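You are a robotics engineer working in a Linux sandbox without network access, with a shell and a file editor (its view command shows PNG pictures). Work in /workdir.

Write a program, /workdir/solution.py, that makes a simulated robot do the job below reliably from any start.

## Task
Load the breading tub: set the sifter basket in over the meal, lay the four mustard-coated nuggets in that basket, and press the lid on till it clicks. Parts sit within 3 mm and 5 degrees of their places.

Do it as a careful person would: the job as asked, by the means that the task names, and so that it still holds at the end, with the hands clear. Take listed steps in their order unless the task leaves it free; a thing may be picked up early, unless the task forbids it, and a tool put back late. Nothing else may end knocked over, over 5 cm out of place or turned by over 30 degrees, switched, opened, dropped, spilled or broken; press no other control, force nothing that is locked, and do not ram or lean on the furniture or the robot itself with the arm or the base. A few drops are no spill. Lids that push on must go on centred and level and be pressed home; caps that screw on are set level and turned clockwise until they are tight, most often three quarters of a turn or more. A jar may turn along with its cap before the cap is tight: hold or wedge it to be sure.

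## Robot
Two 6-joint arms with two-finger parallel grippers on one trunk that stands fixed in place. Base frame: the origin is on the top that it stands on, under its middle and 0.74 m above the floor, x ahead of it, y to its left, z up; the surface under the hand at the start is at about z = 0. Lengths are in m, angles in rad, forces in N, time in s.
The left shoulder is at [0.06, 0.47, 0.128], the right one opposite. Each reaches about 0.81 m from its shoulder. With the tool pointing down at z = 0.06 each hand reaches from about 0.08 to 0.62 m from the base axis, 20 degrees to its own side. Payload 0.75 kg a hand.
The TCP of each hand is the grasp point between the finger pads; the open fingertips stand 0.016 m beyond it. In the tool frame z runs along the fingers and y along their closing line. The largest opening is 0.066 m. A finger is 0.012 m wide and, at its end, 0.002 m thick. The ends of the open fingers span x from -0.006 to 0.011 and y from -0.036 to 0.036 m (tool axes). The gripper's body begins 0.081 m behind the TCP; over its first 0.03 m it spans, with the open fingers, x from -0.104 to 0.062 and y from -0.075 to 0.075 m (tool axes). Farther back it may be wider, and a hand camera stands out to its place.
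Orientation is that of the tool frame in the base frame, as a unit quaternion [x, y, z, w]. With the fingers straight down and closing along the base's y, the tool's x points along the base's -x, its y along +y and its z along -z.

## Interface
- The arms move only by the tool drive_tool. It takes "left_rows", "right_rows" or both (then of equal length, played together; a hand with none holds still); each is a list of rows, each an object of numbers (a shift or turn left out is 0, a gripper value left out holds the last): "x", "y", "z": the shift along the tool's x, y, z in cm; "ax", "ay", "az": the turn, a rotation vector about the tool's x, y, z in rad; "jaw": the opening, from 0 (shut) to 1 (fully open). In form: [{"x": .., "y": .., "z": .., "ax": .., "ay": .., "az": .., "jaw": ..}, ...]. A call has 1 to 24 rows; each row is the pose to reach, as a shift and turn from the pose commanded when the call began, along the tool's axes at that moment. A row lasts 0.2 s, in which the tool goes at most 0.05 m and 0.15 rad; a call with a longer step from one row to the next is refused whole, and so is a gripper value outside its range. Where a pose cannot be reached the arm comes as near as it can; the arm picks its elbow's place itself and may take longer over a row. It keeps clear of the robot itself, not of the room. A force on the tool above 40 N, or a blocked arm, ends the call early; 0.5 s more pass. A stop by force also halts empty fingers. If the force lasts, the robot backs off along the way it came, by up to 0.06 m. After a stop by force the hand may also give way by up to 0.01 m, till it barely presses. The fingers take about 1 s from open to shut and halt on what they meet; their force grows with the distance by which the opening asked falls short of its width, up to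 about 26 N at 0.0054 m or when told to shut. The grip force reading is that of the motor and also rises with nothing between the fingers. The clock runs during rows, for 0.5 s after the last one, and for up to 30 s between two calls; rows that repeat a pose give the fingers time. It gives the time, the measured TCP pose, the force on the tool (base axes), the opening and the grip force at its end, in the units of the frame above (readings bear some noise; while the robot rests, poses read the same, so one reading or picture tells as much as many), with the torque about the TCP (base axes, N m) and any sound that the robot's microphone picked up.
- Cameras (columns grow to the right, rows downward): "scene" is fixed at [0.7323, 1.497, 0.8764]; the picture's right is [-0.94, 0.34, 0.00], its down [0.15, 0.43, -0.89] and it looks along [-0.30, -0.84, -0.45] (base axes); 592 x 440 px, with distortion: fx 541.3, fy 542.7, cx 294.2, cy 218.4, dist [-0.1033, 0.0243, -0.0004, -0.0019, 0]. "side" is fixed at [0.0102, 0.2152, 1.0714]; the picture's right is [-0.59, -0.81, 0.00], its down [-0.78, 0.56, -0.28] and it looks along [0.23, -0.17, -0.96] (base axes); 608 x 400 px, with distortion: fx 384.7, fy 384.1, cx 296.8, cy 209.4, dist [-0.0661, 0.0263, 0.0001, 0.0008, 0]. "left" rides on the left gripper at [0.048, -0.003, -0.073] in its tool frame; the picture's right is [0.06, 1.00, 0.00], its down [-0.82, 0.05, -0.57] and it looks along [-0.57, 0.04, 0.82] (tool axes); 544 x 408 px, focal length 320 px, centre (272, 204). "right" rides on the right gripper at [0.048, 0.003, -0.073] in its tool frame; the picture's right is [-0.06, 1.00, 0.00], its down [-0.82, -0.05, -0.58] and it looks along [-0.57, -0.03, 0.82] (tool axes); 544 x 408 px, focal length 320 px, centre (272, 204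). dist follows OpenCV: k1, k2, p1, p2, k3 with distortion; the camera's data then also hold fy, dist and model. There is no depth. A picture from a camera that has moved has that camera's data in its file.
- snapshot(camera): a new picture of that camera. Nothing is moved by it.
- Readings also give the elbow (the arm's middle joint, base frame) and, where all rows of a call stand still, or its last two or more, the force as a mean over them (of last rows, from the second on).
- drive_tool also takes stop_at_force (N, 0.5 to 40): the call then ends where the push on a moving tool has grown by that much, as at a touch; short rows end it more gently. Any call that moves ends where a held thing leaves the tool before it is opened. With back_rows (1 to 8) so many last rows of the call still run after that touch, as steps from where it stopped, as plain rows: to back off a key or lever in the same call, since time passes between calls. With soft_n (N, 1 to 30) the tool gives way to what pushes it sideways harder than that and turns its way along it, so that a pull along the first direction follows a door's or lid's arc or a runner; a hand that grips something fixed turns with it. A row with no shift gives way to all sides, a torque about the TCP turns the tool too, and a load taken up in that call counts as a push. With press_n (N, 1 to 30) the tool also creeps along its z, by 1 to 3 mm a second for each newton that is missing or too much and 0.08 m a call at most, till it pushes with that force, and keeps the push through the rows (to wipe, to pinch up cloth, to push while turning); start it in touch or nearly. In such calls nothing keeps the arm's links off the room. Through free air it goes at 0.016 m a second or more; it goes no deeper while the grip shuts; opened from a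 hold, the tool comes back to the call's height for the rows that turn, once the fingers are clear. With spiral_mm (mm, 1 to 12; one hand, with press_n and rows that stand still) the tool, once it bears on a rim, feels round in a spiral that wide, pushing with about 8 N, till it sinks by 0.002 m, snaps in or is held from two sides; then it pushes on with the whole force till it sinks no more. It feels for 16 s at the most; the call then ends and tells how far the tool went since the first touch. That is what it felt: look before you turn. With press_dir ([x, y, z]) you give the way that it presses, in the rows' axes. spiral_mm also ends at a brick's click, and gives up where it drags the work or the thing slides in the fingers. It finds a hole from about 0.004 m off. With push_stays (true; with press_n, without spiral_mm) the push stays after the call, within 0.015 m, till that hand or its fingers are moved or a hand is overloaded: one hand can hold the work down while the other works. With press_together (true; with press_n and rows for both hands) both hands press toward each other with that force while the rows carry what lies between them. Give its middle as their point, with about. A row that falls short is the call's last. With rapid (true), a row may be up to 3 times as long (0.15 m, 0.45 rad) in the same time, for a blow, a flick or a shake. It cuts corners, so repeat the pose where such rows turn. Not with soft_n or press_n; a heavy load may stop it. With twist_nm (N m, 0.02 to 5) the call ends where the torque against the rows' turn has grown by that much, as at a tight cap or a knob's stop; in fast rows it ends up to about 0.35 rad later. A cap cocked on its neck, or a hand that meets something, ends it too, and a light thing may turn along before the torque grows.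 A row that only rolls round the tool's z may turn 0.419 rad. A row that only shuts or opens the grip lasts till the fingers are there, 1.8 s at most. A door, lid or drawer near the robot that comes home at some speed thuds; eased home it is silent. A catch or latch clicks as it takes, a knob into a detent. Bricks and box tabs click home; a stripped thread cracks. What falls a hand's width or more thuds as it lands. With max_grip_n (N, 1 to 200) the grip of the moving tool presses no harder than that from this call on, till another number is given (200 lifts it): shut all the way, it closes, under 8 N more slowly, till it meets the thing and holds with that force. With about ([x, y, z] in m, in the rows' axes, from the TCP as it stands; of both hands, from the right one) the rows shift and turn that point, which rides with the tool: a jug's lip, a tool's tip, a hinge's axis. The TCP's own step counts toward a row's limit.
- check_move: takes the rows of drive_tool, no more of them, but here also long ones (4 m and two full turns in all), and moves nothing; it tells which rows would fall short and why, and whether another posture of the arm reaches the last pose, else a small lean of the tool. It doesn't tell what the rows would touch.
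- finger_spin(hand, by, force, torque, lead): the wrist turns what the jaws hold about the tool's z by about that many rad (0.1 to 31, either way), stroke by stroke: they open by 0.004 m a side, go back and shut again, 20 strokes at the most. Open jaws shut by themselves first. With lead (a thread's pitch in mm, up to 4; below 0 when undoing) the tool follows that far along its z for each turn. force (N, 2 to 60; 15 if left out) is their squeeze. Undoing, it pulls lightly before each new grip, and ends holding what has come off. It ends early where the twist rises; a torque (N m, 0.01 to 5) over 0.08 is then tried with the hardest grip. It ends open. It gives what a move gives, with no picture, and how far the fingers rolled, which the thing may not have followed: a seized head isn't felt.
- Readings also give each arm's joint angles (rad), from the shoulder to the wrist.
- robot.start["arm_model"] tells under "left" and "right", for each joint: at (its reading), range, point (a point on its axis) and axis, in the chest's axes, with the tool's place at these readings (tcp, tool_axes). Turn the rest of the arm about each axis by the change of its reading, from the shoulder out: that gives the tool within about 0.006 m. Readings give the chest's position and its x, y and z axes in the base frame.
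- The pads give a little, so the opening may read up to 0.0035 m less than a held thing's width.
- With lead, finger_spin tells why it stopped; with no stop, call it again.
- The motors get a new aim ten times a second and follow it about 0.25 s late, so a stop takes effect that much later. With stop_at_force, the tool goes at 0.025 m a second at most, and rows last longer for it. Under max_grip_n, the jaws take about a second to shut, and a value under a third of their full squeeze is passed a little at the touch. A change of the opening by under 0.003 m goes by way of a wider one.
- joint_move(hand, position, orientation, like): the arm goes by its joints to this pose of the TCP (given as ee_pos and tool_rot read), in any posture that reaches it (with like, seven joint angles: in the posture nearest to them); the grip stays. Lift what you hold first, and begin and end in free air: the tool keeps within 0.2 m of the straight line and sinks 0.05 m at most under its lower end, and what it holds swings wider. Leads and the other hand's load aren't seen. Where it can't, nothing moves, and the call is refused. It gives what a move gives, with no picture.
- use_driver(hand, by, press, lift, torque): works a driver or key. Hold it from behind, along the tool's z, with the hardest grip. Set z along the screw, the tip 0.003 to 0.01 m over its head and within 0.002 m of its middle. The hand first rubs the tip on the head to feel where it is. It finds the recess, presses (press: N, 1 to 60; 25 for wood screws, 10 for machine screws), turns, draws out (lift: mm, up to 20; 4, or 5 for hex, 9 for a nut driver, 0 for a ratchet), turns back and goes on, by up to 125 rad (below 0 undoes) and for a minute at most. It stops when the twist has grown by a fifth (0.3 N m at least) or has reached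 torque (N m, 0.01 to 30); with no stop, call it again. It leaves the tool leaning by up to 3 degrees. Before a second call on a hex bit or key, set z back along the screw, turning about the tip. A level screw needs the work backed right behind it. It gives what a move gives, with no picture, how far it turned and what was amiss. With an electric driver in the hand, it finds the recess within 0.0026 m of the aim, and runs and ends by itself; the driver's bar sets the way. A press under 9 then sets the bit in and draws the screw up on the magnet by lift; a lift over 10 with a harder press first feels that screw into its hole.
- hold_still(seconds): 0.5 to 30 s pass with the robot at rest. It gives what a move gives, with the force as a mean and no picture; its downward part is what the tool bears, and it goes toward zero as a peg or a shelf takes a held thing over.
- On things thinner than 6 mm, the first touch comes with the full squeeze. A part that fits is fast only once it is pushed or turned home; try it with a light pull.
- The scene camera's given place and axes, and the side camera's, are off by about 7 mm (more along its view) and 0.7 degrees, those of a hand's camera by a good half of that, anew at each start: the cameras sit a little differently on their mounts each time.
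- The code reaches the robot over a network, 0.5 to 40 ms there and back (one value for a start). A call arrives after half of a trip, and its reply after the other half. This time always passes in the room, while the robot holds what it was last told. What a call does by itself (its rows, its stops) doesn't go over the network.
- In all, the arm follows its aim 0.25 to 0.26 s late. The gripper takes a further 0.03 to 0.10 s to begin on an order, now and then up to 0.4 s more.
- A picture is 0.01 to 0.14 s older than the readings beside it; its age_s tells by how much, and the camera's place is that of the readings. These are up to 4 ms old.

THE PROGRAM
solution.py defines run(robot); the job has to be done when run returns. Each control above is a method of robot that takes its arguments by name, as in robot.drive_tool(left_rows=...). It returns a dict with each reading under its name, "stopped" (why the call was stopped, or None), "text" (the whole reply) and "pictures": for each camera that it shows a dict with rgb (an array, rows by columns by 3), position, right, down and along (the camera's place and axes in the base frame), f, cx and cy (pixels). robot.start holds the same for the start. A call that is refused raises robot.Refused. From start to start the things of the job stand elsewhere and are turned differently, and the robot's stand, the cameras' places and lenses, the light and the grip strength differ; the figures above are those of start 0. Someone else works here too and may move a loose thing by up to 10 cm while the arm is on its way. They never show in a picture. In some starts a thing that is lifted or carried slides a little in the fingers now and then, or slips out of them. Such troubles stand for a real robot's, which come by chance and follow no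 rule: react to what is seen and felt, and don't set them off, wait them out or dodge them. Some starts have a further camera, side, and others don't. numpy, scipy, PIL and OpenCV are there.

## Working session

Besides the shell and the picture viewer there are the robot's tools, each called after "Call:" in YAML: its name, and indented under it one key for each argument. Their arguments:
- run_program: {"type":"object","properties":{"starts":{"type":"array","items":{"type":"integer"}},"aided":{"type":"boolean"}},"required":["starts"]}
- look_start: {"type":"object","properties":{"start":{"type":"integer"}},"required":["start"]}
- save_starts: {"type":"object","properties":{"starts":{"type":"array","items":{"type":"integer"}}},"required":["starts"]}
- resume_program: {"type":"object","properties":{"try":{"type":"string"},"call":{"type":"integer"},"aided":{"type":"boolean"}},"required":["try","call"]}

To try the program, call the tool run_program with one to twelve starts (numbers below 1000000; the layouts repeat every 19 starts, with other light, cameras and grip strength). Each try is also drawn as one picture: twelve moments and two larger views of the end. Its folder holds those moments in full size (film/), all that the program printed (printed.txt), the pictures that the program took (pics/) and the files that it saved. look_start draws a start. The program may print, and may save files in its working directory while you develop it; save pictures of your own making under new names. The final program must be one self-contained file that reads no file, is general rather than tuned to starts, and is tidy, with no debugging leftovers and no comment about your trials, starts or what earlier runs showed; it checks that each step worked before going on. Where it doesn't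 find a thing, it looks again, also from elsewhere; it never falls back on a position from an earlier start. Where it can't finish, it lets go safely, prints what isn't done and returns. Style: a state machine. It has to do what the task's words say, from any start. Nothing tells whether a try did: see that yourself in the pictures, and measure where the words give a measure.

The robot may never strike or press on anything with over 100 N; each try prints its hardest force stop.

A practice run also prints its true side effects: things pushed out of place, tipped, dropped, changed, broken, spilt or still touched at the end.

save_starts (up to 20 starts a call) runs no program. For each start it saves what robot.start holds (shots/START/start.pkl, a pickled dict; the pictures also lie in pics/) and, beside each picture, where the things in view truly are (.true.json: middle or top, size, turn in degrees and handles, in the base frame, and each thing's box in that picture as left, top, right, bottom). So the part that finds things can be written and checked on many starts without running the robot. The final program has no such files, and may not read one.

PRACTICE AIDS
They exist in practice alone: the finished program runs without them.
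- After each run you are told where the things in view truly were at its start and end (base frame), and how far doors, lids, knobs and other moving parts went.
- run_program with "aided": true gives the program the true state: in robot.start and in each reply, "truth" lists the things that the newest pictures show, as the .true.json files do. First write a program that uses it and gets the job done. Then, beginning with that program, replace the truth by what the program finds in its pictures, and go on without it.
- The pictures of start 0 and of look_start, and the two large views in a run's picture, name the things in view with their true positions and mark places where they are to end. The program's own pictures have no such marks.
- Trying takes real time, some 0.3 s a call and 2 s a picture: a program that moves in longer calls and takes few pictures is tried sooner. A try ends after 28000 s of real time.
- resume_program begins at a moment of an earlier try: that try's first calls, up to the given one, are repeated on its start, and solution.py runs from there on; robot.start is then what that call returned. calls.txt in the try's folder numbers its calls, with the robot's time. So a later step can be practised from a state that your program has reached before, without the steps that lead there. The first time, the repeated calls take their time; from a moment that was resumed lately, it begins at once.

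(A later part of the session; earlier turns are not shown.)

Call:
run_program:
  starts: [1900,1901,1902,1903,1904,1905,1906,1907,1908,1909]

```text
start 1900: the program ran to its end; ended at 435 s after 313 calls; force stops 0; side effects: none; picture: runs/031_start1900/film.png
truly, at the start (base frame, m): breading tub middle [0.305, -0.096, 0.046], turned -123.0 degrees; sifter basket middle [0.321, 0.143, 0.032], turned 89.0 degrees; mustard-coated catfish nugget middle [0.331, -0.294, 0.016], turned 100.0 degrees; mustard-coated catfish nugget middle [0.178, -0.312, 0.011], turned -85.0 degrees; mustard-coated catfish nugget middle [0.43, -0.318, 0.016], turned -147.0 degrees; mustard-coated catfish nugget middle [0.323, -0.421, 0.016], turned -59.0 degrees; breading tub lid middle [0.302, 0.38, 0.028], turned -88.0 degrees; square glass dish middle [0.355, -0.355, 0.014], turned -90.0 degrees; breading tub leaflet middle [0.602, -0.127, 0.133], turned -96.0 degrees; green drying board middle [0.355, 0.258, 0.004], turned -88.0 degrees
truly, at the end (base frame, m): breading tub middle [0.305, -0.096, 0.046], turned -123.0 degrees; sifter basket middle [0.307, -0.097, 0.062], turned 78.0 degrees; mustard-coated catfish nugget middle [0.315, -0.143, 0.053], turned -123.0 degrees; mustard-coated catfish nugget middle [0.352, -0.089, 0.053], turned -80.0 degrees; mustard-coated catfish nugget middle [0.302, -0.06, 0.053], turned -132.0 degrees; mustard-coated catfish nugget middle [0.266, -0.105, 0.053], turned -53.0 degrees; breading tub lid middle [0.305, -0.096, 0.104], turned -129.0 degrees; square glass dish middle [0.356, -0.355, 0.014], turned -90.0 degrees; green drying board middle [0.355, 0.258, 0.004], turned -88.0 degrees; breading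 tub leaflet middle [0.602, -0.127, 0.133], turned -96.0 degrees

start 1901: the program ran to its end; ended at 580 s after 396 calls; force stops 0; side effects: none; picture: runs/031_start1901/film.png
truly, at the start (base frame, m): breading tub middle [0.355, 0.015, 0.046], turned -85.0 degrees; sifter basket middle [0.237, 0.257, 0.032], turned 127.0 degrees; mustard-coated catfish nugget middle [0.224, -0.235, 0.011], turned 118.0 degrees; mustard-coated catfish nugget middle [0.491, -0.277, 0.011], turned 32.0 degrees; mustard-coated catfish nugget middle [0.394, -0.196, 0.016], turned 2.0 degrees; mustard-coated catfish nugget middle [0.401, -0.121, 0.011], turned -92.0 degrees; breading tub lid middle [0.321, 0.539, 0.027], turned 15.0 degrees; square glass dish middle [0.355, -0.255, 0.014], turned -90.0 degrees; green drying board middle [0.358, 0.365, 0.004], turned -94.0 degrees; breading tub leaflet middle [0.601, -0.01, 0.133], turned -89.0 degrees
truly, at the end (base frame, m): breading tub middle [0.355, 0.015, 0.046], turned -85.0 degrees; sifter basket middle [0.354, 0.015, 0.062], turned 117.0 degrees; mustard-coated catfish nugget middle [0.345, 0.056, 0.053], turned -165.0 degrees; mustard-coated catfish nugget middle [0.396, 0.026, 0.053], turned 59.0 degrees; mustard-coated catfish nugget middle [0.367, -0.028, 0.053], turned 47.0 degrees; breading tub lid middle [0.355, 0.015, 0.104], turned -56.0 degrees; green drying board middle [0.358, 0.365, 0.004], turned -94.0 degrees; square glass dish middle [0.355, -0.255, 0.014], turned -90.0 degrees

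start 1902: the program ran to its end; ended at 452 s after 334 calls; force stops 0; side effects: none; picture: runs/031_start1902/film.png
truly, at the start (base frame, m): breading tub middle [0.314, -0.112, 0.046], turned 70.0 degrees; sifter basket middle [0.291, 0.158, 0.032], turned 10.0 degrees; mustard-coated catfish nugget middle [0.228, -0.341, 0.011], turned -5.0 degrees; mustard-coated catfish nugget middle [0.447, -0.525, 0.011], turned -154.0 degrees; mustard-coated catfish nugget middle [0.332, -0.302, 0.016], turned -61.0 degrees; mustard-coated catfish nugget middle [0.333, -0.4, 0.016], turned 176.0 degrees; breading tub lid middle [0.311, 0.404, 0.027], turned 104.0 degrees; square glass dish middle [0.355, -0.355, 0.014], turned -90.0 degrees; green drying board middle [0.373, 0.244, 0.004], turned -87.0 degrees; breading tub leaflet middle [0.617, 0.039, 0.133], turned -88.0 degrees
truly, at the end (base frame, m): breading tub middle [0.316, -0.114, 0.046], turned 70.0 degrees; sifter basket middle [0.316, -0.114, 0.062], turned -26.0 degrees; mustard-coated catfish nugget middle [0.326, -0.154, 0.053], turned -12.0 degrees; mustard-coated catfish nugget middle [0.359, -0.105, 0.053], turned -118.0 degrees; mustard-coated catfish nugget middle [0.274, -0.123, 0.053], turned -34.0 degrees; mustard-coated catfish nugget middle [0.305, -0.07, 0.053], turned 150.0 degrees; breading tub lid middle [0.316, -0.114, 0.104], turned 30.0 degrees; square glass dish middle [0.355, -0.355, 0.014], turned -90.0 degrees; green drying board middle [0.373, 0.244, 0.004], turned -87.0 degrees

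start 1903: the program ran to its end; ended at 756 s after 514 calls; force stops 0; side effects: none; picture: runs/031_start1903/film.png
truly, at the start (base frame, m): breading tub middle [0.386, -0.116, 0.046], turned 73.0 degrees; sifter basket middle [0.363, 0.121, 0.032], turned 164.0 degrees; mustard-coated catfish nugget middle [0.29, -0.283, 0.016], turned 58.0 degrees; mustard-coated catfish nugget middle [0.294, -0.361, 0.016], turned 0.0 degrees; mustard-coated catfish nugget middle [0.383, -0.487, 0.011], turned 7.0 degrees; mustard-coated catfish nugget middle [0.475, -0.284, 0.011], turned 172.0 degrees; breading tub lid middle [0.313, 0.417, 0.026], turned 141.0 degrees; square glass dish middle [0.355, -0.355, 0.014], turned -90.0 degrees; green drying board middle [0.359, 0.241, 0.004], turned -91.0 degrees; breading tub leaflet middle [0.615, -0.095, 0.133], turned -90.0 degrees
truly, at the end (base frame, m): breading tub middle [0.385, -0.115, 0.046], turned 73.0 degrees; sifter basket middle [0.385, -0.116, 0.062], turned 129.0 degrees; mustard-coated catfish nugget middle [0.376, -0.162, 0.053], turned 135.0 degrees; mustard-coated catfish nugget middle [0.385, -0.067, 0.053], turned -43.0 degrees; mustard-coated catfish nugget middle [0.339, -0.118, 0.053], turned 136.0 degrees; mustard-coated catfish nugget middle [0.424, -0.117, 0.053], turned 118.0 degrees; breading tub lid middle [0.385, -0.115, 0.104], turned 26.0 degrees; square glass dish middle [0.355, -0.355, 0.014], turned -90.0 degrees; green drying board middle [0.359, 0.241, 0.004], turned -91.0 degrees; breading tub leaflet middle [0.616, -0.094, 0.133], turned -90.0 degrees
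LAY_NUGGET: the basket isn't where it was
LAY_NUGGET: the basket isn't where it was
LAY_NUGGET: the basket isn't where it was
LAY_NUGGET: the right hand was stopped in row 5 (right hand): the held thing left the tool; the commanded pose is now the measured one
LAY_NUGGET: the right hand was stopped in row 5 (right hand): the held thing left the tool; the commanded pose is now the measured one
SET_LID: the left hand can't reach [ 0.385 -0.124  0.148]
TAKE_LID: the fingers missed the lid's knob

start 1904: the program ran to its end; ended at 371 s after 272 calls; force stops 0; side effects: none; picture: runs/031_start1904/film.png
truly, at the start (base frame, m): breading tub middle [0.208, -0.096, 0.046], turned -154.0 degrees; sifter basket middle [0.317, 0.171, 0.032], turned 25.0 degrees; mustard-coated catfish nugget middle [0.346, -0.402, 0.016], turned -102.0 degrees; mustard-coated catfish nugget middle [0.49, -0.365, 0.011], turned 126.0 degrees; mustard-coated catfish nugget middle [0.458, -0.096, 0.011], turned 3.0 degrees; mustard-coated catfish nugget middle [0.221, -0.297, 0.011], turned -73.0 degrees; breading tub lid middle [0.419, 0.457, 0.027], turned 30.0 degrees; square glass dish middle [0.355, -0.355, 0.014], turned -90.0 degrees; green drying board middle [0.369, 0.284, 0.004], turned -94.0 degrees; breading tub leaflet middle [0.617, -0.083, 0.133], turned -89.0 degrees
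truly, at the end (base frame, m): breading tub middle [0.209, -0.099, 0.046], turned -156.0 degrees; sifter basket middle [0.21, -0.1, 0.062], turned -5.0 degrees; mustard-coated catfish nugget middle [0.194, -0.058, 0.053], turned -20.0 degrees; mustard-coated catfish nugget middle [0.253, -0.083, 0.053], turned -109.0 degrees; mustard-coated catfish nugget middle [0.169, -0.117, 0.053], turned -44.0 degrees; mustard-coated catfish nugget middle [0.225, -0.143, 0.053], turned -121.0 degrees; breading tub lid middle [0.209, -0.099, 0.104], turned -44.0 degrees; square glass dish middle [0.355, -0.355, 0.014], turned -90.0 degrees; green drying board middle [0.369, 0.284, 0.004], turned -94.0 degrees; breading tub leaflet middle [0.617, -0.083, 0.133], turned -89.0 degrees

start 1905: the program ran to its end; ended at 458 s after 323 calls; force stops 0; side effects: none; picture: runs/031_start1905/film.png
truly, at the start (base frame, m): breading tub middle [0.355, -0.095, 0.046], turned -90.0 degrees; sifter basket middle [0.308, 0.122, 0.032], turned 91.0 degrees; mustard-coated catfish nugget middle [0.326, -0.225, 0.011], turned 73.0 degrees; mustard-coated catfish nugget middle [0.502, -0.506, 0.011], turned -167.0 degrees; mustard-coated catfish nugget middle [0.291, -0.319, 0.016], turned 41.0 degrees; mustard-coated catfish nugget middle [0.311, -0.5, 0.011], turned -160.0 degrees; breading tub lid middle [0.281, 0.382, 0.027], turned 54.0 degrees; green drying board middle [0.351, 0.247, 0.004], turned -87.0 degrees; breading tub leaflet middle [0.599, -0.118, 0.133], turned -90.0 degrees; square glass dish middle [0.355, -0.355, 0.014], turned -90.0 degrees
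truly, at the end (base frame, m): breading tub middle [0.356, -0.096, 0.046], turned -90.0 degrees; sifter basket middle [0.356, -0.096, 0.062], turned 64.0 degrees; mustard-coated catfish nugget middle [0.398, -0.091, 0.053], turned 137.0 degrees; mustard-coated catfish nugget middle [0.312, -0.101, 0.053], turned -61.0 degrees; mustard-coated catfish nugget middle [0.36, -0.141, 0.053], turned 146.0 degrees; mustard-coated catfish nugget middle [0.352, -0.053, 0.053], turned -35.0 degrees; breading tub lid middle [0.356, -0.096, 0.104], turned -4.0 degrees; square glass dish middle [0.355, -0.355, 0.014], turned -90.0 degrees; green drying board middle [0.351, 0.247, 0.004], turned -87.0 degrees; breading tub leaflet middle [0.599, -0.118, 0.133], turned -90.0 degrees
LAY_NUGGET: the right hand was stopped in row 5 (right hand): the held thing left the tool; the commanded pose is now the measured one

start 1906: the program ran to its end; ended at 578 s after 414 calls; force stops 0; side effects: none; picture: runs/031_start1906/film.png
truly, at the start (base frame, m): breading tub middle [0.309, -0.082, 0.046], turned 3.0 degrees; sifter basket middle [0.246, 0.191, 0.032], turned -173.0 degrees; mustard-coated catfish nugget middle [0.153, 0.033, 0.011], turned -15.0 degrees; mustard-coated catfish nugget middle [0.236, -0.29, 0.016], turned 50.0 degrees; mustard-coated catfish nugget middle [0.309, -0.261, 0.016], turned 16.0 degrees; mustard-coated catfish nugget middle [0.178, -0.388, 0.011], turned 17.0 degrees; breading tub lid middle [0.285, 0.46, 0.028], turned 61.0 degrees; breading tub leaflet middle [0.552, 0.058, 0.133], turned -90.0 degrees; square glass dish middle [0.305, -0.305, 0.014], turned -90.0 degrees; green drying board middle [0.304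, 0.327, 0.004], turned -89.0 degrees
truly, at the end (base frame, m): breading tub middle [0.31, -0.083, 0.046], turned 3.0 degrees; sifter basket middle [0.31, -0.083, 0.062], turned 177.0 degrees; mustard-coated catfish nugget middle [0.317, -0.125, 0.053], turned -1.0 degrees; mustard-coated catfish nugget middle [0.265, -0.088, 0.053], turned 129.0 degrees; mustard-coated catfish nugget middle [0.305, -0.039, 0.053], turned -35.0 degrees; mustard-coated catfish nugget middle [0.357, -0.078, 0.053], turned -122.0 degrees; breading tub lid middle [0.31, -0.083, 0.104], turned 2.0 degrees; green drying board middle [0.304, 0.327, 0.004], turned -89.0 degrees; square glass dish middle [0.305, -0.288, 0.014], turned -96.0 degrees; breading tub leaflet middle [0.552, 0.058, 0.133], turned -90.0 degrees
SET_BASKET: the left hand was stopped in row 2 (left hand): the held thing left the tool; the commanded pose is now the measured one
TAKE_NUGGET: the fingers missed the nugget
LAY_NUGGET: the basket isn't where it was

start 1907: the program ran to its end; ended at 524 s after 381 calls; force stops 0; side effects: none; picture: runs/031_start1907/film.png
truly, at the start (base frame, m): breading tub middle [0.351, 0.019, 0.046], turned -80.0 degrees; sifter basket middle [0.336, 0.231, 0.032], turned 177.0 degrees; mustard-coated catfish nugget middle [0.348, -0.208, 0.016], turned 32.0 degrees; mustard-coated catfish nugget middle [0.15, -0.121, 0.011], turned 46.0 degrees; mustard-coated catfish nugget middle [0.235, -0.319, 0.011], turned -175.0 degrees; mustard-coated catfish nugget middle [0.49, -0.232, 0.011], turned -180.0 degrees; breading tub lid middle [0.315, 0.483, 0.028], turned -111.0 degrees; square glass dish middle [0.355, -0.255, 0.014], turned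 -90.0 degrees; green drying board middle [0.342, 0.358, 0.004], turned -92.0 degrees; breading tub leaflet middle [0.601, 0.097, 0.133], turned -97.0 degrees
truly, at the end (base frame, m): breading tub middle [0.353, 0.018, 0.046], turned -80.0 degrees; sifter basket middle [0.353, 0.02, 0.062], turned 163.0 degrees; mustard-coated catfish nugget middle [0.366, -0.017, 0.053], turned -2.0 degrees; mustard-coated catfish nugget middle [0.341, 0.066, 0.053], turned 2.0 degrees; mustard-coated catfish nugget middle [0.401, 0.035, 0.053], turned 138.0 degrees; mustard-coated catfish nugget middle [0.309, 0.007, 0.053], turned 152.0 degrees; breading tub lid middle [0.353, 0.018, 0.104], turned -172.0 degrees; green drying board middle [0.342, 0.358, 0.004], turned -92.0 degrees; square glass dish middle [0.355, -0.255, 0.014], turned -90.0 degrees; breading tub leaflet middle [0.601, 0.097, 0.133], turned -97.0 degrees

start 1908: the program ran to its end; ended at 464 s after 342 calls; force stops 0; side effects: none; picture: runs/031_start1908/film.png
truly, at the start (base frame, m): breading tub middle [0.275, -0.061, 0.046], turned -8.0 degrees; sifter basket middle [0.232, 0.19, 0.032], turned -17.0 degrees; mustard-coated catfish nugget middle [0.12, -0.236, 0.011], turned 75.0 degrees; mustard-coated catfish nugget middle [0.359, -0.248, 0.016], turned -92.0 degrees; mustard-coated catfish nugget middle [0.442, -0.329, 0.011], turned 14.0 degrees; mustard-coated catfish nugget middle [0.334, -0.471, 0.011], turned -72.0 degrees; breading tub lid middle [0.33, 0.469, 0.028], turned -170.0 degrees; square glass dish middle [0.305, -0.305, 0.014], turned -90.0 degrees; breading tub leaflet middle [0.558, -0.047, 0.133], turned -89.0 degrees; green drying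 board middle [0.319, 0.318, 0.004], turned -85.0 degrees
truly, at the end (base frame, m): breading tub middle [0.273, -0.059, 0.046], turned -8.0 degrees; sifter basket middle [0.272, -0.06, 0.062], turned -33.0 degrees; mustard-coated catfish nugget middle [0.232, -0.074, 0.053], turned -47.0 degrees; mustard-coated catfish nugget middle [0.284, -0.1, 0.053], turned -14.0 degrees; mustard-coated catfish nugget middle [0.26, -0.017, 0.053], turned -16.0 degrees; mustard-coated catfish nugget middle [0.316, -0.048, 0.053], turned -34.0 degrees; breading tub lid middle [0.273, -0.059, 0.104], turned 120.0 degrees; green drying board middle [0.319, 0.318, 0.004], turned -85.0 degrees; square glass dish middle [0.305, -0.305, 0.014], turned -90.0 degrees; breading tub leaflet middle [0.558, -0.047, 0.133], turned -89.0 degrees
LAY_NUGGET: the right hand was stopped in row 5 (right hand): the held thing left the tool; the commanded pose is now the measured one

start 1909: the program ran to its end; ended at 431 s after 312 calls; force stops 0; side effects: none; picture: runs/031_start1909/film.png
truly, at the start (base frame, m): breading tub middle [0.299, -0.031, 0.046], turned -177.0 degrees; sifter basket middle [0.258, 0.168, 0.032], turned -95.0 degrees; mustard-coated catfish nugget middle [0.495, -0.28, 0.011], turned 36.0 degrees; mustard-coated catfish nugget middle [0.365, -0.38, 0.016], turned 94.0 degrees; mustard-coated catfish nugget middle [0.26, -0.178, 0.011], turned -61.0 degrees; mustard-coated catfish nugget middle [0.202, -0.309, 0.011], turned 165.0 degrees; breading tub lid middle [0.318, 0.442, 0.028], turned -48.0 degrees; square glass dish middle [0.355, -0.305, 0.014], turned -90.0 degrees; green drying board middle [0.355, 0.29, 0.004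], turned -90.0 degrees; breading tub leaflet middle [0.602, 0.017, 0.133], turned -90.0 degrees
truly, at the end (base frame, m): breading tub middle [0.299, -0.032, 0.046], turned -177.0 degrees; sifter basket middle [0.299, -0.032, 0.062], turned -106.0 degrees; mustard-coated catfish nugget middle [0.288, 0.012, 0.053], turned -9.0 degrees; mustard-coated catfish nugget middle [0.254, -0.04, 0.053], turned 132.0 degrees; mustard-coated catfish nugget middle [0.343, -0.023, 0.053], turned -44.0 degrees; mustard-coated catfish nugget middle [0.308, -0.076, 0.053], turned 169.0 degrees; breading tub lid middle [0.299, -0.032, 0.104], turned -106.0 degrees; square glass dish middle [0.355, -0.305, 0.014], turned -90.0 degrees; green drying board middle [0.355, 0.29, 0.004], turned -90.0 degrees
```

```bash
cd /workdir && cat runs/031_start1903/printed.txt | cut -c1-150; ls runs/031_start1903/pics | grep png | tr '\n' ' ' | tail -c 900; echo; ls runs/031_start1901/pics | grep png | tr '\n' ' ' | tail -c 400; echo; tail -50 runs/031_start1903/calls.txt | awk '{printf "%s:%s:%s ",$1,$2,substr($4,1,4)}'
```

```text
LAY_NUGGET: the basket isn't where it was
LAY_NUGGET: the basket isn't where it was
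LAY_NUGGET: the basket isn't where it was
LAY_NUGGET: the right hand was stopped in row 5 (right hand): the held thing left the tool; the commanded pose is now the measured one
LAY_NUGGET: the right hand was stopped in row 5 (right hand): the held thing left the tool; the commanded pose is now the measured one
SET_LID: the left hand can't reach [ 0.385 -0.124  0.148]
TAKE_LID: the fingers missed the lid's knob
g 182_right.png 185_right.png 189_right.png 191_right.png 201_right.png 204_right.png 210_left.png 215_right.png 221_right.png 226_left.png 232_right.png 237_right.png 243_left.png 266_right.png 268_right.png 270_right.png 276_right.png 278_right.png 294_right.png 296_right.png 299_right.png 302_right.png 324_right.png 326_right.png 328_right.png 331_right.png 334_right.png 347_right.png 351_right.png 353_right.png 366_right.png 369_right.png 371_right.png 374_right.png 376_right.png 395_right.png 397_right.png 399_right.png 402_right.png 404_right.png 414_right.png 416_right.png 418_right.png 432_right.png 436_left.png 439_left.png 441_left.png 454_right.png 457_right.png 466_right.png 490_right.png 493_right.png 496_right.png 498_right.png 515_right.png 518_right.png 520_right.png 522_right.png 537_left.png 540_left.png 542_left.png 544_left.png 546_left.png 548_left.png 563_right.png 
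g 313_right.png 315_right.png 327_right.png 331_right.png 333_right.png 350_left.png 355_right.png 358_left.png 361_left.png 368_right.png 370_right.png 372_right.png 374_right.png 376_right.png 379_right.png 381_right.png 383_right.png 392_left.png 395_left.png 397_left.png 399_left.png 412_right.png 415_right.png 417_right.png 419_right.png 421_right.png 423_right.png 425_right.png 440_left.png 
465:680.2:driv 466:680.3:snap 467:683.8:driv 468:684.5:driv 469:684.5:snap 470:687.3:driv 471:687.4:snap 472:689.4:driv 473:689.4:snap 474:690.8:driv 475:692.0:driv 476:693.1:driv 477:694.3:driv 478:695.4:driv 479:696.5:driv 480:698.1:driv 481:699.6:driv 482:701.4:driv 483:704.0:driv 484:705.8:driv 485:708.4:driv 486:710.1:driv 487:710.1:snap 488:714.8:driv 489:715.7:driv 490:715.7:snap 491:718.6:driv 492:718.6:snap 493:721.5:driv 494:721.5:snap 495:724.2:driv 496:724.2:snap 497:727.1:driv 498:727.1:snap 499:729.7:driv 500:730.8:driv 501:732.0:driv 502:733.1:driv 503:734.3:driv 504:736.0:driv 505:737.5:driv 506:738.9:driv 507:740.0:driv 508:741.2:driv 509:743.8:driv 510:745.7:driv 511:747.2:driv 512:747.3:snap 513:755.5:driv 514:756.4:driv 
```

View /workdir/runs/031_start1903/film.png

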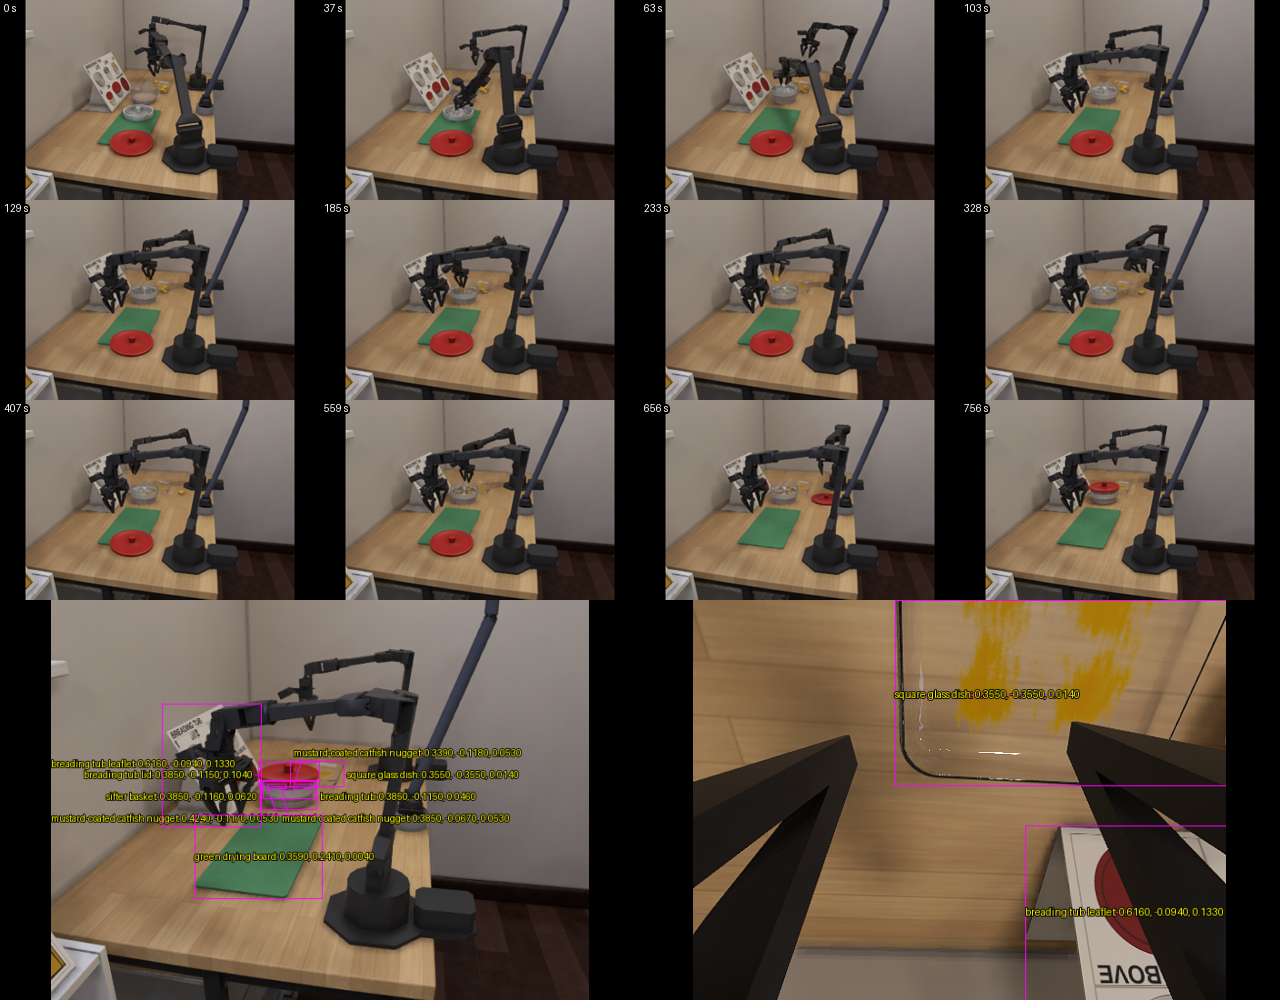

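```bash
cd /workdir; md5sum solution.py; ls runs | tail -15; ls runs/031_start1901; ls runs/031_start1901/pics | tail -20; cat runs/031_start1901/printed.txt
```

```text
32cdfc77a3653acc307cb17c6977c64e  solution.py
030_start146
030_start147
030_start148
030_start149
030_start165
031_start1900
031_start1901
031_start1902
031_start1903
031_start1904
031_start1905
031_start1906
031_start1907
031_start1908
031_start1909
calls.txt
film
film.png
pics
printed.txt
solution.py
397_left.json
397_left.png
399_left.json
399_left.png
412_right.json
412_right.png
415_right.json
415_right.png
417_right.json
417_right.png
419_right.json
419_right.png
421_right.json
421_right.png
423_right.json
423_right.png
425_right.json
425_right.png
440_left.json
440_left.png
```

View /workdir/runs/031_start1901/pics/383_right.png

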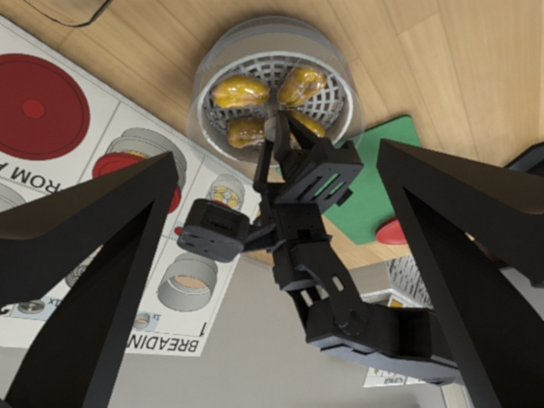

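Call:
run_program:
  starts: [1910,1911,1912,1913,1914,1915,1916,1917,1918]

```text
start 1910: the program ran to its end; ended at 476 s after 326 calls; force stops 0; side effects: none; picture: runs/032_start1910/film.png
truly, at the start (base frame, m): breading tub middle [0.397, -0.022, 0.046], turned 84.0 degrees; sifter basket middle [0.394, 0.216, 0.032], turned -107.0 degrees; mustard-coated catfish nugget middle [0.36, -0.359, 0.016], turned -35.0 degrees; mustard-coated catfish nugget middle [0.281, -0.354, 0.016], turned 16.0 degrees; mustard-coated catfish nugget middle [0.181, -0.319, 0.011], turned 136.0 degrees; mustard-coated catfish nugget middle [0.499, -0.348, 0.011], turned -16.0 degrees; breading tub lid middle [0.383, 0.447, 0.028], turned -79.0 degrees; breading tub leaflet middle [0.61, -0.026, 0.133], turned -90.0 degrees; green drying board middle [0.362, 0.303, 0.004], turned -89.0 degrees; square glass dish middle [0.355, -0.305, 0.014], turned -90.0 degrees
truly, at the end (base frame, m): breading tub middle [0.397, -0.025, 0.046], turned 82.0 degrees; sifter basket middle [0.399, -0.027, 0.062], turned -125.0 degrees; mustard-coated catfish nugget middle [0.404, -0.076, 0.053], turned -143.0 degrees; mustard-coated catfish nugget middle [0.447, -0.022, 0.053], turned -132.0 degrees; mustard-coated catfish nugget middle [0.396, 0.019, 0.053], turned 171.0 degrees; mustard-coated catfish nugget middle [0.357, -0.031, 0.053], turned -48.0 degrees; breading tub lid middle [0.397, -0.025, 0.104], turned -158.0 degrees; square glass dish middle [0.355, -0.305, 0.014], turned -90.0 degrees; green drying board middle [0.362, 0.303, 0.004], turned -89.0 degrees
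TAKE_NUGGET: the nugget isn't where it was

start 1911: the program ran to its end; ended at 573 s after 385 calls; force stops 1, the hardest at 40 N; side effects: none; picture: runs/032_start1911/film.png
truly, at the start (base frame, m): breading tub middle [0.191, -0.105, 0.046], turned -66.0 degrees; sifter basket middle [0.343, 0.152, 0.032], turned -94.0 degrees; mustard-coated catfish nugget middle [0.442, -0.202, 0.011], turned -130.0 degrees; mustard-coated catfish nugget middle [0.19, -0.353, 0.011], turned 134.0 degrees; mustard-coated catfish nugget middle [0.413, -0.071, 0.011], turned 164.0 degrees; mustard-coated catfish nugget middle [0.493, -0.403, 0.011], turned 89.0 degrees; breading tub lid middle [0.314, 0.419, 0.027], turned 60.0 degrees; green drying board middle [0.35, 0.257, 0.004], turned -94.0 degrees; square glass dish middle [0.355, -0.355, 0.014], turned -90.0 degrees; breading tub leaflet middle [0.607, -0.123, 0.133], turned -87.0 degrees
truly, at the end (base frame, m): breading tub middle [0.189, -0.105, 0.046], turned -66.0 degrees; sifter basket middle [0.19, -0.104, 0.062], turned -125.0 degrees; mustard-coated catfish nugget middle [0.23, -0.078, 0.053], turned -29.0 degrees; mustard-coated catfish nugget middle [0.151, -0.128, 0.053], turned 168.0 degrees; mustard-coated catfish nugget middle [0.213, -0.139, 0.053], turned 66.0 degrees; mustard-coated catfish nugget middle [0.168, -0.068, 0.053], turned 169.0 degrees; breading tub lid middle [0.189, -0.105, 0.104], turned -8.0 degrees; square glass dish middle [0.355, -0.355, 0.014], turned -90.0 degrees; green drying board middle [0.35, 0.257, 0.004], turned -94.0 degrees; breading tub leaflet middle [0.607, -0.123, 0.133], turned -87.0 degrees
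TAKE_NUGGET: the nugget isn't where it was
PRESS_LID: the lid didn't click

start 1912: the program ran to its end; ended at 413 s after 292 calls; force stops 0; side effects: none; picture: runs/032_start1912/film.png
truly, at the start (base frame, m): breading tub middle [0.232, -0.132, 0.046], turned -177.0 degrees; sifter basket middle [0.271, 0.155, 0.032], turned 85.0 degrees; mustard-coated catfish nugget middle [0.451, -0.376, 0.011], turned -93.0 degrees; mustard-coated catfish nugget middle [0.312, -0.531, 0.011], turned -138.0 degrees; mustard-coated catfish nugget middle [0.376, -0.19, 0.011], turned -7.0 degrees; mustard-coated catfish nugget middle [0.175, -0.354, 0.011], turned -35.0 degrees; breading tub lid middle [0.333, 0.425, 0.027], turned -138.0 degrees; square glass dish middle [0.305, -0.355, 0.014], turned -90.0 degrees; breading tub leaflet middle [0.561, -0.103, 0.133], turned -85.0 degrees; green drying board middle [0.3, 0.246, 0.004], turned -88.0 degrees
truly, at the end (base frame, m): breading tub middle [0.233, -0.132, 0.046], turned -177.0 degrees; sifter basket middle [0.233, -0.133, 0.062], turned 43.0 degrees; mustard-coated catfish nugget middle [0.216, -0.089, 0.053], turned -15.0 degrees; mustard-coated catfish nugget middle [0.276, -0.117, 0.053], turned -33.0 degrees; mustard-coated catfish nugget middle [0.248, -0.174, 0.053], turned -118.0 degrees; mustard-coated catfish nugget middle [0.193, -0.147, 0.053], turned -86.0 degrees; breading tub lid middle [0.233, -0.132, 0.104], turned 138.0 degrees; square glass dish middle [0.305, -0.355, 0.014], turned -90.0 degrees; green drying board middle [0.3, 0.246, 0.004], turned -88.0 degrees; breading tub leaflet middle [0.561, -0.103, 0.133], turned -85.0 degrees
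LAY_NUGGET: the right hand was stopped in row 5 (right hand): the held thing left the tool; the commanded pose is now the measured one

start 1913: the program ran to its end; ended at 713 s after 471 calls; force stops 0; side effects: none; picture: runs/032_start1913/film.png
truly, at the start (base frame, m): breading tub middle [0.264, 0.024, 0.046], turned -178.0 degrees; sifter basket middle [0.232, 0.269, 0.031], turned 0.0 degrees; mustard-coated catfish nugget middle [0.284, -0.108, 0.011], turned -80.0 degrees; mustard-coated catfish nugget middle [0.221, -0.324, 0.011], turned 159.0 degrees; mustard-coated catfish nugget middle [0.411, 0.04, 0.011], turned -76.0 degrees; mustard-coated catfish nugget middle [0.325, -0.386, 0.011], turned 59.0 degrees; breading tub lid middle [0.343, 0.49, 0.028], turned 11.0 degrees; green drying board middle [0.347, 0.345, 0.004], turned -90.0 degrees; square glass dish middle [0.355, -0.255, 0.014], turned -90.0 degrees; breading tub leaflet middle [0.607, -0.099, 0.133], turned -89.0 degrees
truly, at the end (base frame, m): breading tub middle [0.264, 0.023, 0.046], turned -178.0 degrees; sifter basket middle [0.265, 0.024, 0.062], turned -15.0 degrees; mustard-coated catfish nugget middle [0.237, 0.007, 0.05], turned 87.0 degrees; mustard-coated catfish nugget middle [0.294, -0.01, 0.053], turned -150.0 degrees; mustard-coated catfish nugget middle [0.301, 0.05, 0.053], turned 80.0 degrees; mustard-coated catfish nugget middle [0.237, 0.057, 0.053], turned -176.0 degrees; breading tub lid middle [0.264, 0.023, 0.104], turned -60.0 degrees; green drying board middle [0.347, 0.345, 0.004], turned -90.0 degrees; square glass dish middle [0.355, -0.255, 0.014], turned -90.0 degrees; breading tub leaflet middle [0.607, -0.099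, 0.133], turned -89.0 degrees
LAY_NUGGET: the basket isn't where it was
LAY_NUGGET: the basket isn't where it was
LAY_NUGGET: the basket isn't where it was
LAY_NUGGET: the right hand was stopped in row 10 (right hand): the held thing left the tool; the commanded pose is now the measured one
TAKE_NUGGET: the fingers missed the nugget
TAKE_NUGGET: the nugget isn't where it was

start 1914: the program ran to its end; ended at 374 s after 274 calls; force stops 0; side effects: none; picture: runs/032_start1914/film.png
truly, at the start (base frame, m): breading tub middle [0.254, -0.102, 0.046], turned 154.0 degrees; sifter basket middle [0.379, 0.245, 0.032], turned -90.0 degrees; mustard-coated catfish nugget middle [0.295, -0.286, 0.016], turned 121.0 degrees; mustard-coated catfish nugget middle [0.419, -0.532, 0.011], turned 42.0 degrees; mustard-coated catfish nugget middle [0.453, -0.203, 0.011], turned 88.0 degrees; mustard-coated catfish nugget middle [0.326, -0.422, 0.016], turned -139.0 degrees; breading tub lid middle [0.368, 0.454, 0.028], turned -94.0 degrees; square glass dish middle [0.355, -0.355, 0.014], turned -90.0 degrees; green drying board middle [0.353, 0.264, 0.004], turned -90.0 degrees; breading tub leaflet middle [0.612, -0.12, 0.133], turned -91.0 degrees
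truly, at the end (base frame, m): breading tub middle [0.254, -0.102, 0.046], turned 155.0 degrees; sifter basket middle [0.254, -0.102, 0.062], turned -124.0 degrees; mustard-coated catfish nugget middle [0.209, -0.116, 0.053], turned 147.0 degrees; mustard-coated catfish nugget middle [0.295, -0.089, 0.053], turned 155.0 degrees; mustard-coated catfish nugget middle [0.246, -0.059, 0.053], turned 152.0 degrees; mustard-coated catfish nugget middle [0.265, -0.146, 0.053], turned 16.0 degrees; breading tub lid middle [0.254, -0.102, 0.104], turned -158.0 degrees; square glass dish middle [0.355, -0.355, 0.014], turned -90.0 degrees; green drying board middle [0.353, 0.264, 0.004], turned -90.0 degrees; breading tub leaflet middle [0.612, -0.12, 0.133], turned -91.0 degrees

start 1915: the program ran to its end; ended at 455 s after 330 calls; force stops 0; side effects: none; picture: runs/032_start1915/film.png
truly, at the start (base frame, m): breading tub middle [0.332, -0.094, 0.046], turned 83.0 degrees; sifter basket middle [0.213, 0.147, 0.032], turned -75.0 degrees; mustard-coated catfish nugget middle [0.153, -0.056, 0.011], turned 115.0 degrees; mustard-coated catfish nugget middle [0.3, -0.293, 0.016], turned -111.0 degrees; mustard-coated catfish nugget middle [0.447, -0.385, 0.011], turned 172.0 degrees; mustard-coated catfish nugget middle [0.179, -0.447, 0.011], turned -175.0 degrees; breading tub lid middle [0.325, 0.422, 0.028], turned -127.0 degrees; square glass dish middle [0.305, -0.355, 0.014], turned -90.0 degrees; breading tub leaflet middle [0.566, -0.086, 0.133], turned -92.0 degrees; green drying board middle [0.299, 0.283, 0.004], turned -86.0 degrees
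truly, at the end (base frame, m): breading tub middle [0.333, -0.094, 0.046], turned 83.0 degrees; sifter basket middle [0.332, -0.093, 0.062], turned -92.0 degrees; mustard-coated catfish nugget middle [0.286, -0.097, 0.053], turned 133.0 degrees; mustard-coated catfish nugget middle [0.376, -0.089, 0.053], turned -136.0 degrees; mustard-coated catfish nugget middle [0.327, -0.048, 0.053], turned 149.0 degrees; mustard-coated catfish nugget middle [0.338, -0.138, 0.053], turned -42.0 degrees; breading tub lid middle [0.333, -0.094, 0.104], turned 164.0 degrees; square glass dish middle [0.309, -0.358, 0.014], turned -87.0 degrees; green drying board middle [0.299, 0.283, 0.004], turned -86.0 degrees; breading tub leaflet middle [0.566, -0.086, 0.133], turned -92.0 degrees
TAKE_NUGGET: the fingers missed the nugget

start 1916: the program ran to its end; ended at 423 s after 309 calls; force stops 0; side effects: none; picture: runs/032_start1916/film.png
truly, at the start (base frame, m): breading tub middle [0.271, -0.066, 0.046], turned 173.0 degrees; sifter basket middle [0.224, 0.175, 0.032], turned 17.0 degrees; mustard-coated catfish nugget middle [0.265, -0.263, 0.016], turned -82.0 degrees; mustard-coated catfish nugget middle [0.38, -0.442, 0.011], turned -74.0 degrees; mustard-coated catfish nugget middle [0.288, -0.343, 0.016], turned -50.0 degrees; mustard-coated catfish nugget middle [0.171, -0.233, 0.011], turned 94.0 degrees; breading tub lid middle [0.305, 0.486, 0.028], turned -68.0 degrees; square glass dish middle [0.305, -0.305, 0.014], turned -90.0 degrees; breading tub leaflet middle [0.567, -0.014, 0.133], turned -88.0 degrees; green drying board middle [0.311, 0.324, 0.004], turned -84.0 degrees
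truly, at the end (base frame, m): breading tub middle [0.268, -0.068, 0.046], turned 175.0 degrees; sifter basket middle [0.269, -0.068, 0.062], turned 8.0 degrees; mustard-coated catfish nugget middle [0.277, -0.112, 0.053], turned -37.0 degrees; mustard-coated catfish nugget middle [0.259, -0.028, 0.053], turned -103.0 degrees; mustard-coated catfish nugget middle [0.221, -0.074, 0.053], turned 57.0 degrees; mustard-coated catfish nugget middle [0.311, -0.059, 0.053], turned 131.0 degrees; breading tub lid middle [0.268, -0.068, 0.104], turned -140.0 degrees; green drying board middle [0.311, 0.324, 0.004], turned -84.0 degrees; square glass dish middle [0.305, -0.305, 0.014], turned -90.0 degrees

start 1917: the program ran to its end; ended at 411 s after 307 calls; force stops 0; side effects: none; picture: runs/032_start1917/film.png
truly, at the start (base frame, m): breading tub middle [0.257, -0.101, 0.046], turned 12.0 degrees; sifter basket middle [0.318, 0.125, 0.032], turned 8.0 degrees; mustard-coated catfish nugget middle [0.405, -0.383, 0.016], turned 84.0 degrees; mustard-coated catfish nugget middle [0.469, -0.473, 0.011], turned 157.0 degrees; mustard-coated catfish nugget middle [0.3, -0.348, 0.016], turned 95.0 degrees; mustard-coated catfish nugget middle [0.485, -0.382, 0.011], turned 90.0 degrees; breading tub lid middle [0.301, 0.398, 0.028], turned 92.0 degrees; square glass dish middle [0.353, -0.366, 0.014], turned -91.0 degrees; green drying board middle [0.336, 0.267, 0.004], turned -80.0 degrees; breading tub leaflet middle [0.612, -0.042, 0.133], turned -95.0 degrees
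truly, at the end (base frame, m): breading tub middle [0.258, -0.103, 0.046], turned 13.0 degrees; sifter basket middle [0.258, -0.105, 0.062], turned -4.0 degrees; mustard-coated catfish nugget middle [0.301, -0.099, 0.053], turned 134.0 degrees; mustard-coated catfish nugget middle [0.266, -0.149, 0.053], turned 164.0 degrees; mustard-coated catfish nugget middle [0.211, -0.112, 0.053], turned 133.0 degrees; mustard-coated catfish nugget middle [0.249, -0.057, 0.053], turned 57.0 degrees; breading tub lid middle [0.258, -0.103, 0.104], turned 45.0 degrees; square glass dish middle [0.353, -0.366, 0.014], turned -91.0 degrees; green drying board middle [0.336, 0.267, 0.004], turned -80.0 degrees
TAKE_NUGGET: the nugget isn't where it was

start 1918: the program ran to its end; ended at 404 s after 294 calls; force stops 0; side effects: none; picture: runs/032_start1918/film.png
truly, at the start (base frame, m): breading tub middle [0.313, -0.029, 0.046], turned 4.0 degrees; sifter basket middle [0.304, 0.234, 0.032], turned -93.0 degrees; mustard-coated catfish nugget middle [0.177, -0.283, 0.011], turned -177.0 degrees; mustard-coated catfish nugget middle [0.181, -0.15, 0.011], turned 170.0 degrees; mustard-coated catfish nugget middle [0.367, -0.233, 0.016], turned 0.0 degrees; mustard-coated catfish nugget middle [0.443, -0.295, 0.011], turned 34.0 degrees; breading tub lid middle [0.348, 0.53, 0.027], turned -39.0 degrees; green drying board middle [0.309, 0.339, 0.004], turned -93.0 degrees; square glass dish middle [0.305, -0.255, 0.014], turned -90.0 degrees; breading tub leaflet middle [0.555, 0.015, 0.133], turned -87.0 degrees
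truly, at the end (base frame, m): breading tub middle [0.313, -0.029, 0.046], turned 4.0 degrees; sifter basket middle [0.313, -0.028, 0.062], turned -105.0 degrees; mustard-coated catfish nugget middle [0.269, -0.041, 0.053], turned 148.0 degrees; mustard-coated catfish nugget middle [0.324, -0.07, 0.053], turned 145.0 degrees; mustard-coated catfish nugget middle [0.356, -0.016, 0.053], turned 57.0 degrees; mustard-coated catfish nugget middle [0.301, 0.017, 0.053], turned -24.0 degrees; breading tub lid middle [0.313, -0.029, 0.104], turned -109.0 degrees; green drying board middle [0.309, 0.339, 0.004], turned -93.0 degrees; square glass dish middle [0.305, -0.255, 0.014], turned -90.0 degrees
```

```bash
cd /workdir; cat runs/031_start1903/printed.txt; ls runs/031_start1903/pics | grep png | tr '\n' ' '
```

```text
LAY_NUGGET: the basket isn't where it was
LAY_NUGGET: the basket isn't where it was
LAY_NUGGET: the basket isn't where it was
LAY_NUGGET: the right hand was stopped in row 5 (right hand): the held thing left the tool; the commanded pose is now the measured one
LAY_NUGGET: the right hand was stopped in row 5 (right hand): the held thing left the tool; the commanded pose is now the measured one
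SET_LID: the left hand can't reach [ 0.385 -0.124  0.148]
TAKE_LID: the fingers missed the lid's knob
000_left.png 000_right.png 000_scene.png 000_side.png 002_left.png 007_right.png 012_right.png 014_right.png 020_left.png 024_left.png 026_left.png 041_right.png 045_right.png 047_right.png 050_right.png 052_right.png 054_right.png 056_right.png 059_right.png 061_right.png 063_right.png 065_right.png 068_right.png 070_right.png 072_right.png 074_right.png 077_right.png 087_right.png 090_right.png 093_right.png 095_right.png 100_right.png 103_right.png 116_right.png 121_right.png 123_right.png 138_right.png 140_right.png 143_right.png 147_right.png 150_right.png 160_right.png 163_right.png 165_right.png 180_right.png 182_right.png 185_right.png 189_right.png 191_right.png 201_right.png 204_right.png 210_left.png 215_right.png 221_right.png 226_left.png 232_right.png 237_right.png 243_left.png 266_right.png 268_right.png 270_right.png 276_right.png 278_right.png 294_right.png 296_right.png 299_right.png 302_right.png 324_right.png 326_right.png 328_right.png 331_right.png 334_right.png 347_right.png 351_right.png 353_right.png 366_right.png 369_right.png 371_right.png 374_right.png 376_right.png 395_right.png 397_right.png 399_right.png 402_right.png 404_right.png 414_right.png 416_right.png 418_right.png 432_right.png 436_left.png 439_left.png 441_left.png 454_right.png 457_right.png 466_right.png 490_right.png 493_right.png 496_right.png 498_right.png 515_right.png 518_right.png 520_right.png 522_right.png 537_left.png 540_left.png 542_left.png 544_left.png 546_left.png 548_left.png 563_right.png 
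```

```bash
cd /workdir; tail -60 runs/032_start1911/calls.txt | cut -c1-260; echo; grep -n -i "click\|thud\|sound" runs/032_start19*/calls.txt | head -30
```

```text
326 479.2 s drive_tool
327 480.5 s drive_tool
328 481.2 s joint_move
329 482.3 s drive_tool
330 483.0 s joint_move
331 484.1 s drive_tool
332 486.7 s drive_tool
333 489.2 s drive_tool
334 491.8 s drive_tool
335 491.8 s snapshot
336 498.9 s drive_tool
337 498.9 s snapshot
338 502.6 s drive_tool
339 502.6 s snapshot
340 506.2 s drive_tool
341 506.2 s snapshot
342 508.2 s drive_tool
343 508.2 s snapshot
344 509.8 s drive_tool
345 510.9 s drive_tool
346 512.2 s drive_tool
347 513.4 s drive_tool
348 514.7 s drive_tool
349 516.2 s drive_tool
350 517.7 s drive_tool
351 518.9 s drive_tool
352 521.4 s drive_tool
353 522.7 s drive_tool
354 525.3 s drive_tool
355 526.8 s drive_tool
356 526.8 s snapshot
357 529.7 s drive_tool
358 531.0 s drive_tool
359 531.0 s snapshot
360 534.0 s drive_tool
361 534.0 s snapshot
362 536.5 s drive_tool
363 536.5 s snapshot
364 539.1 s drive_tool
365 539.1 s snapshot
366 541.8 s drive_tool
367 541.8 s snapshot
368 544.6 s drive_tool
369 544.6 s snapshot
370 545.8 s drive_tool
371 546.9 s drive_tool
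372 548.1 s drive_tool
373 549.2 s drive_tool
374 550.3 s drive_tool
375 552.0 s drive_tool
376 553.5 s drive_tool
377 555.1 s drive_tool
378 556.2 s drive_tool
379 557.3 s drive_tool
380 559.8 s drive_tool
381 561.4 s drive_tool
382 563.3 s drive_tool
383 563.3 s snapshot
384 571.5 s drive_tool
385 572.8 s drive_tool
```

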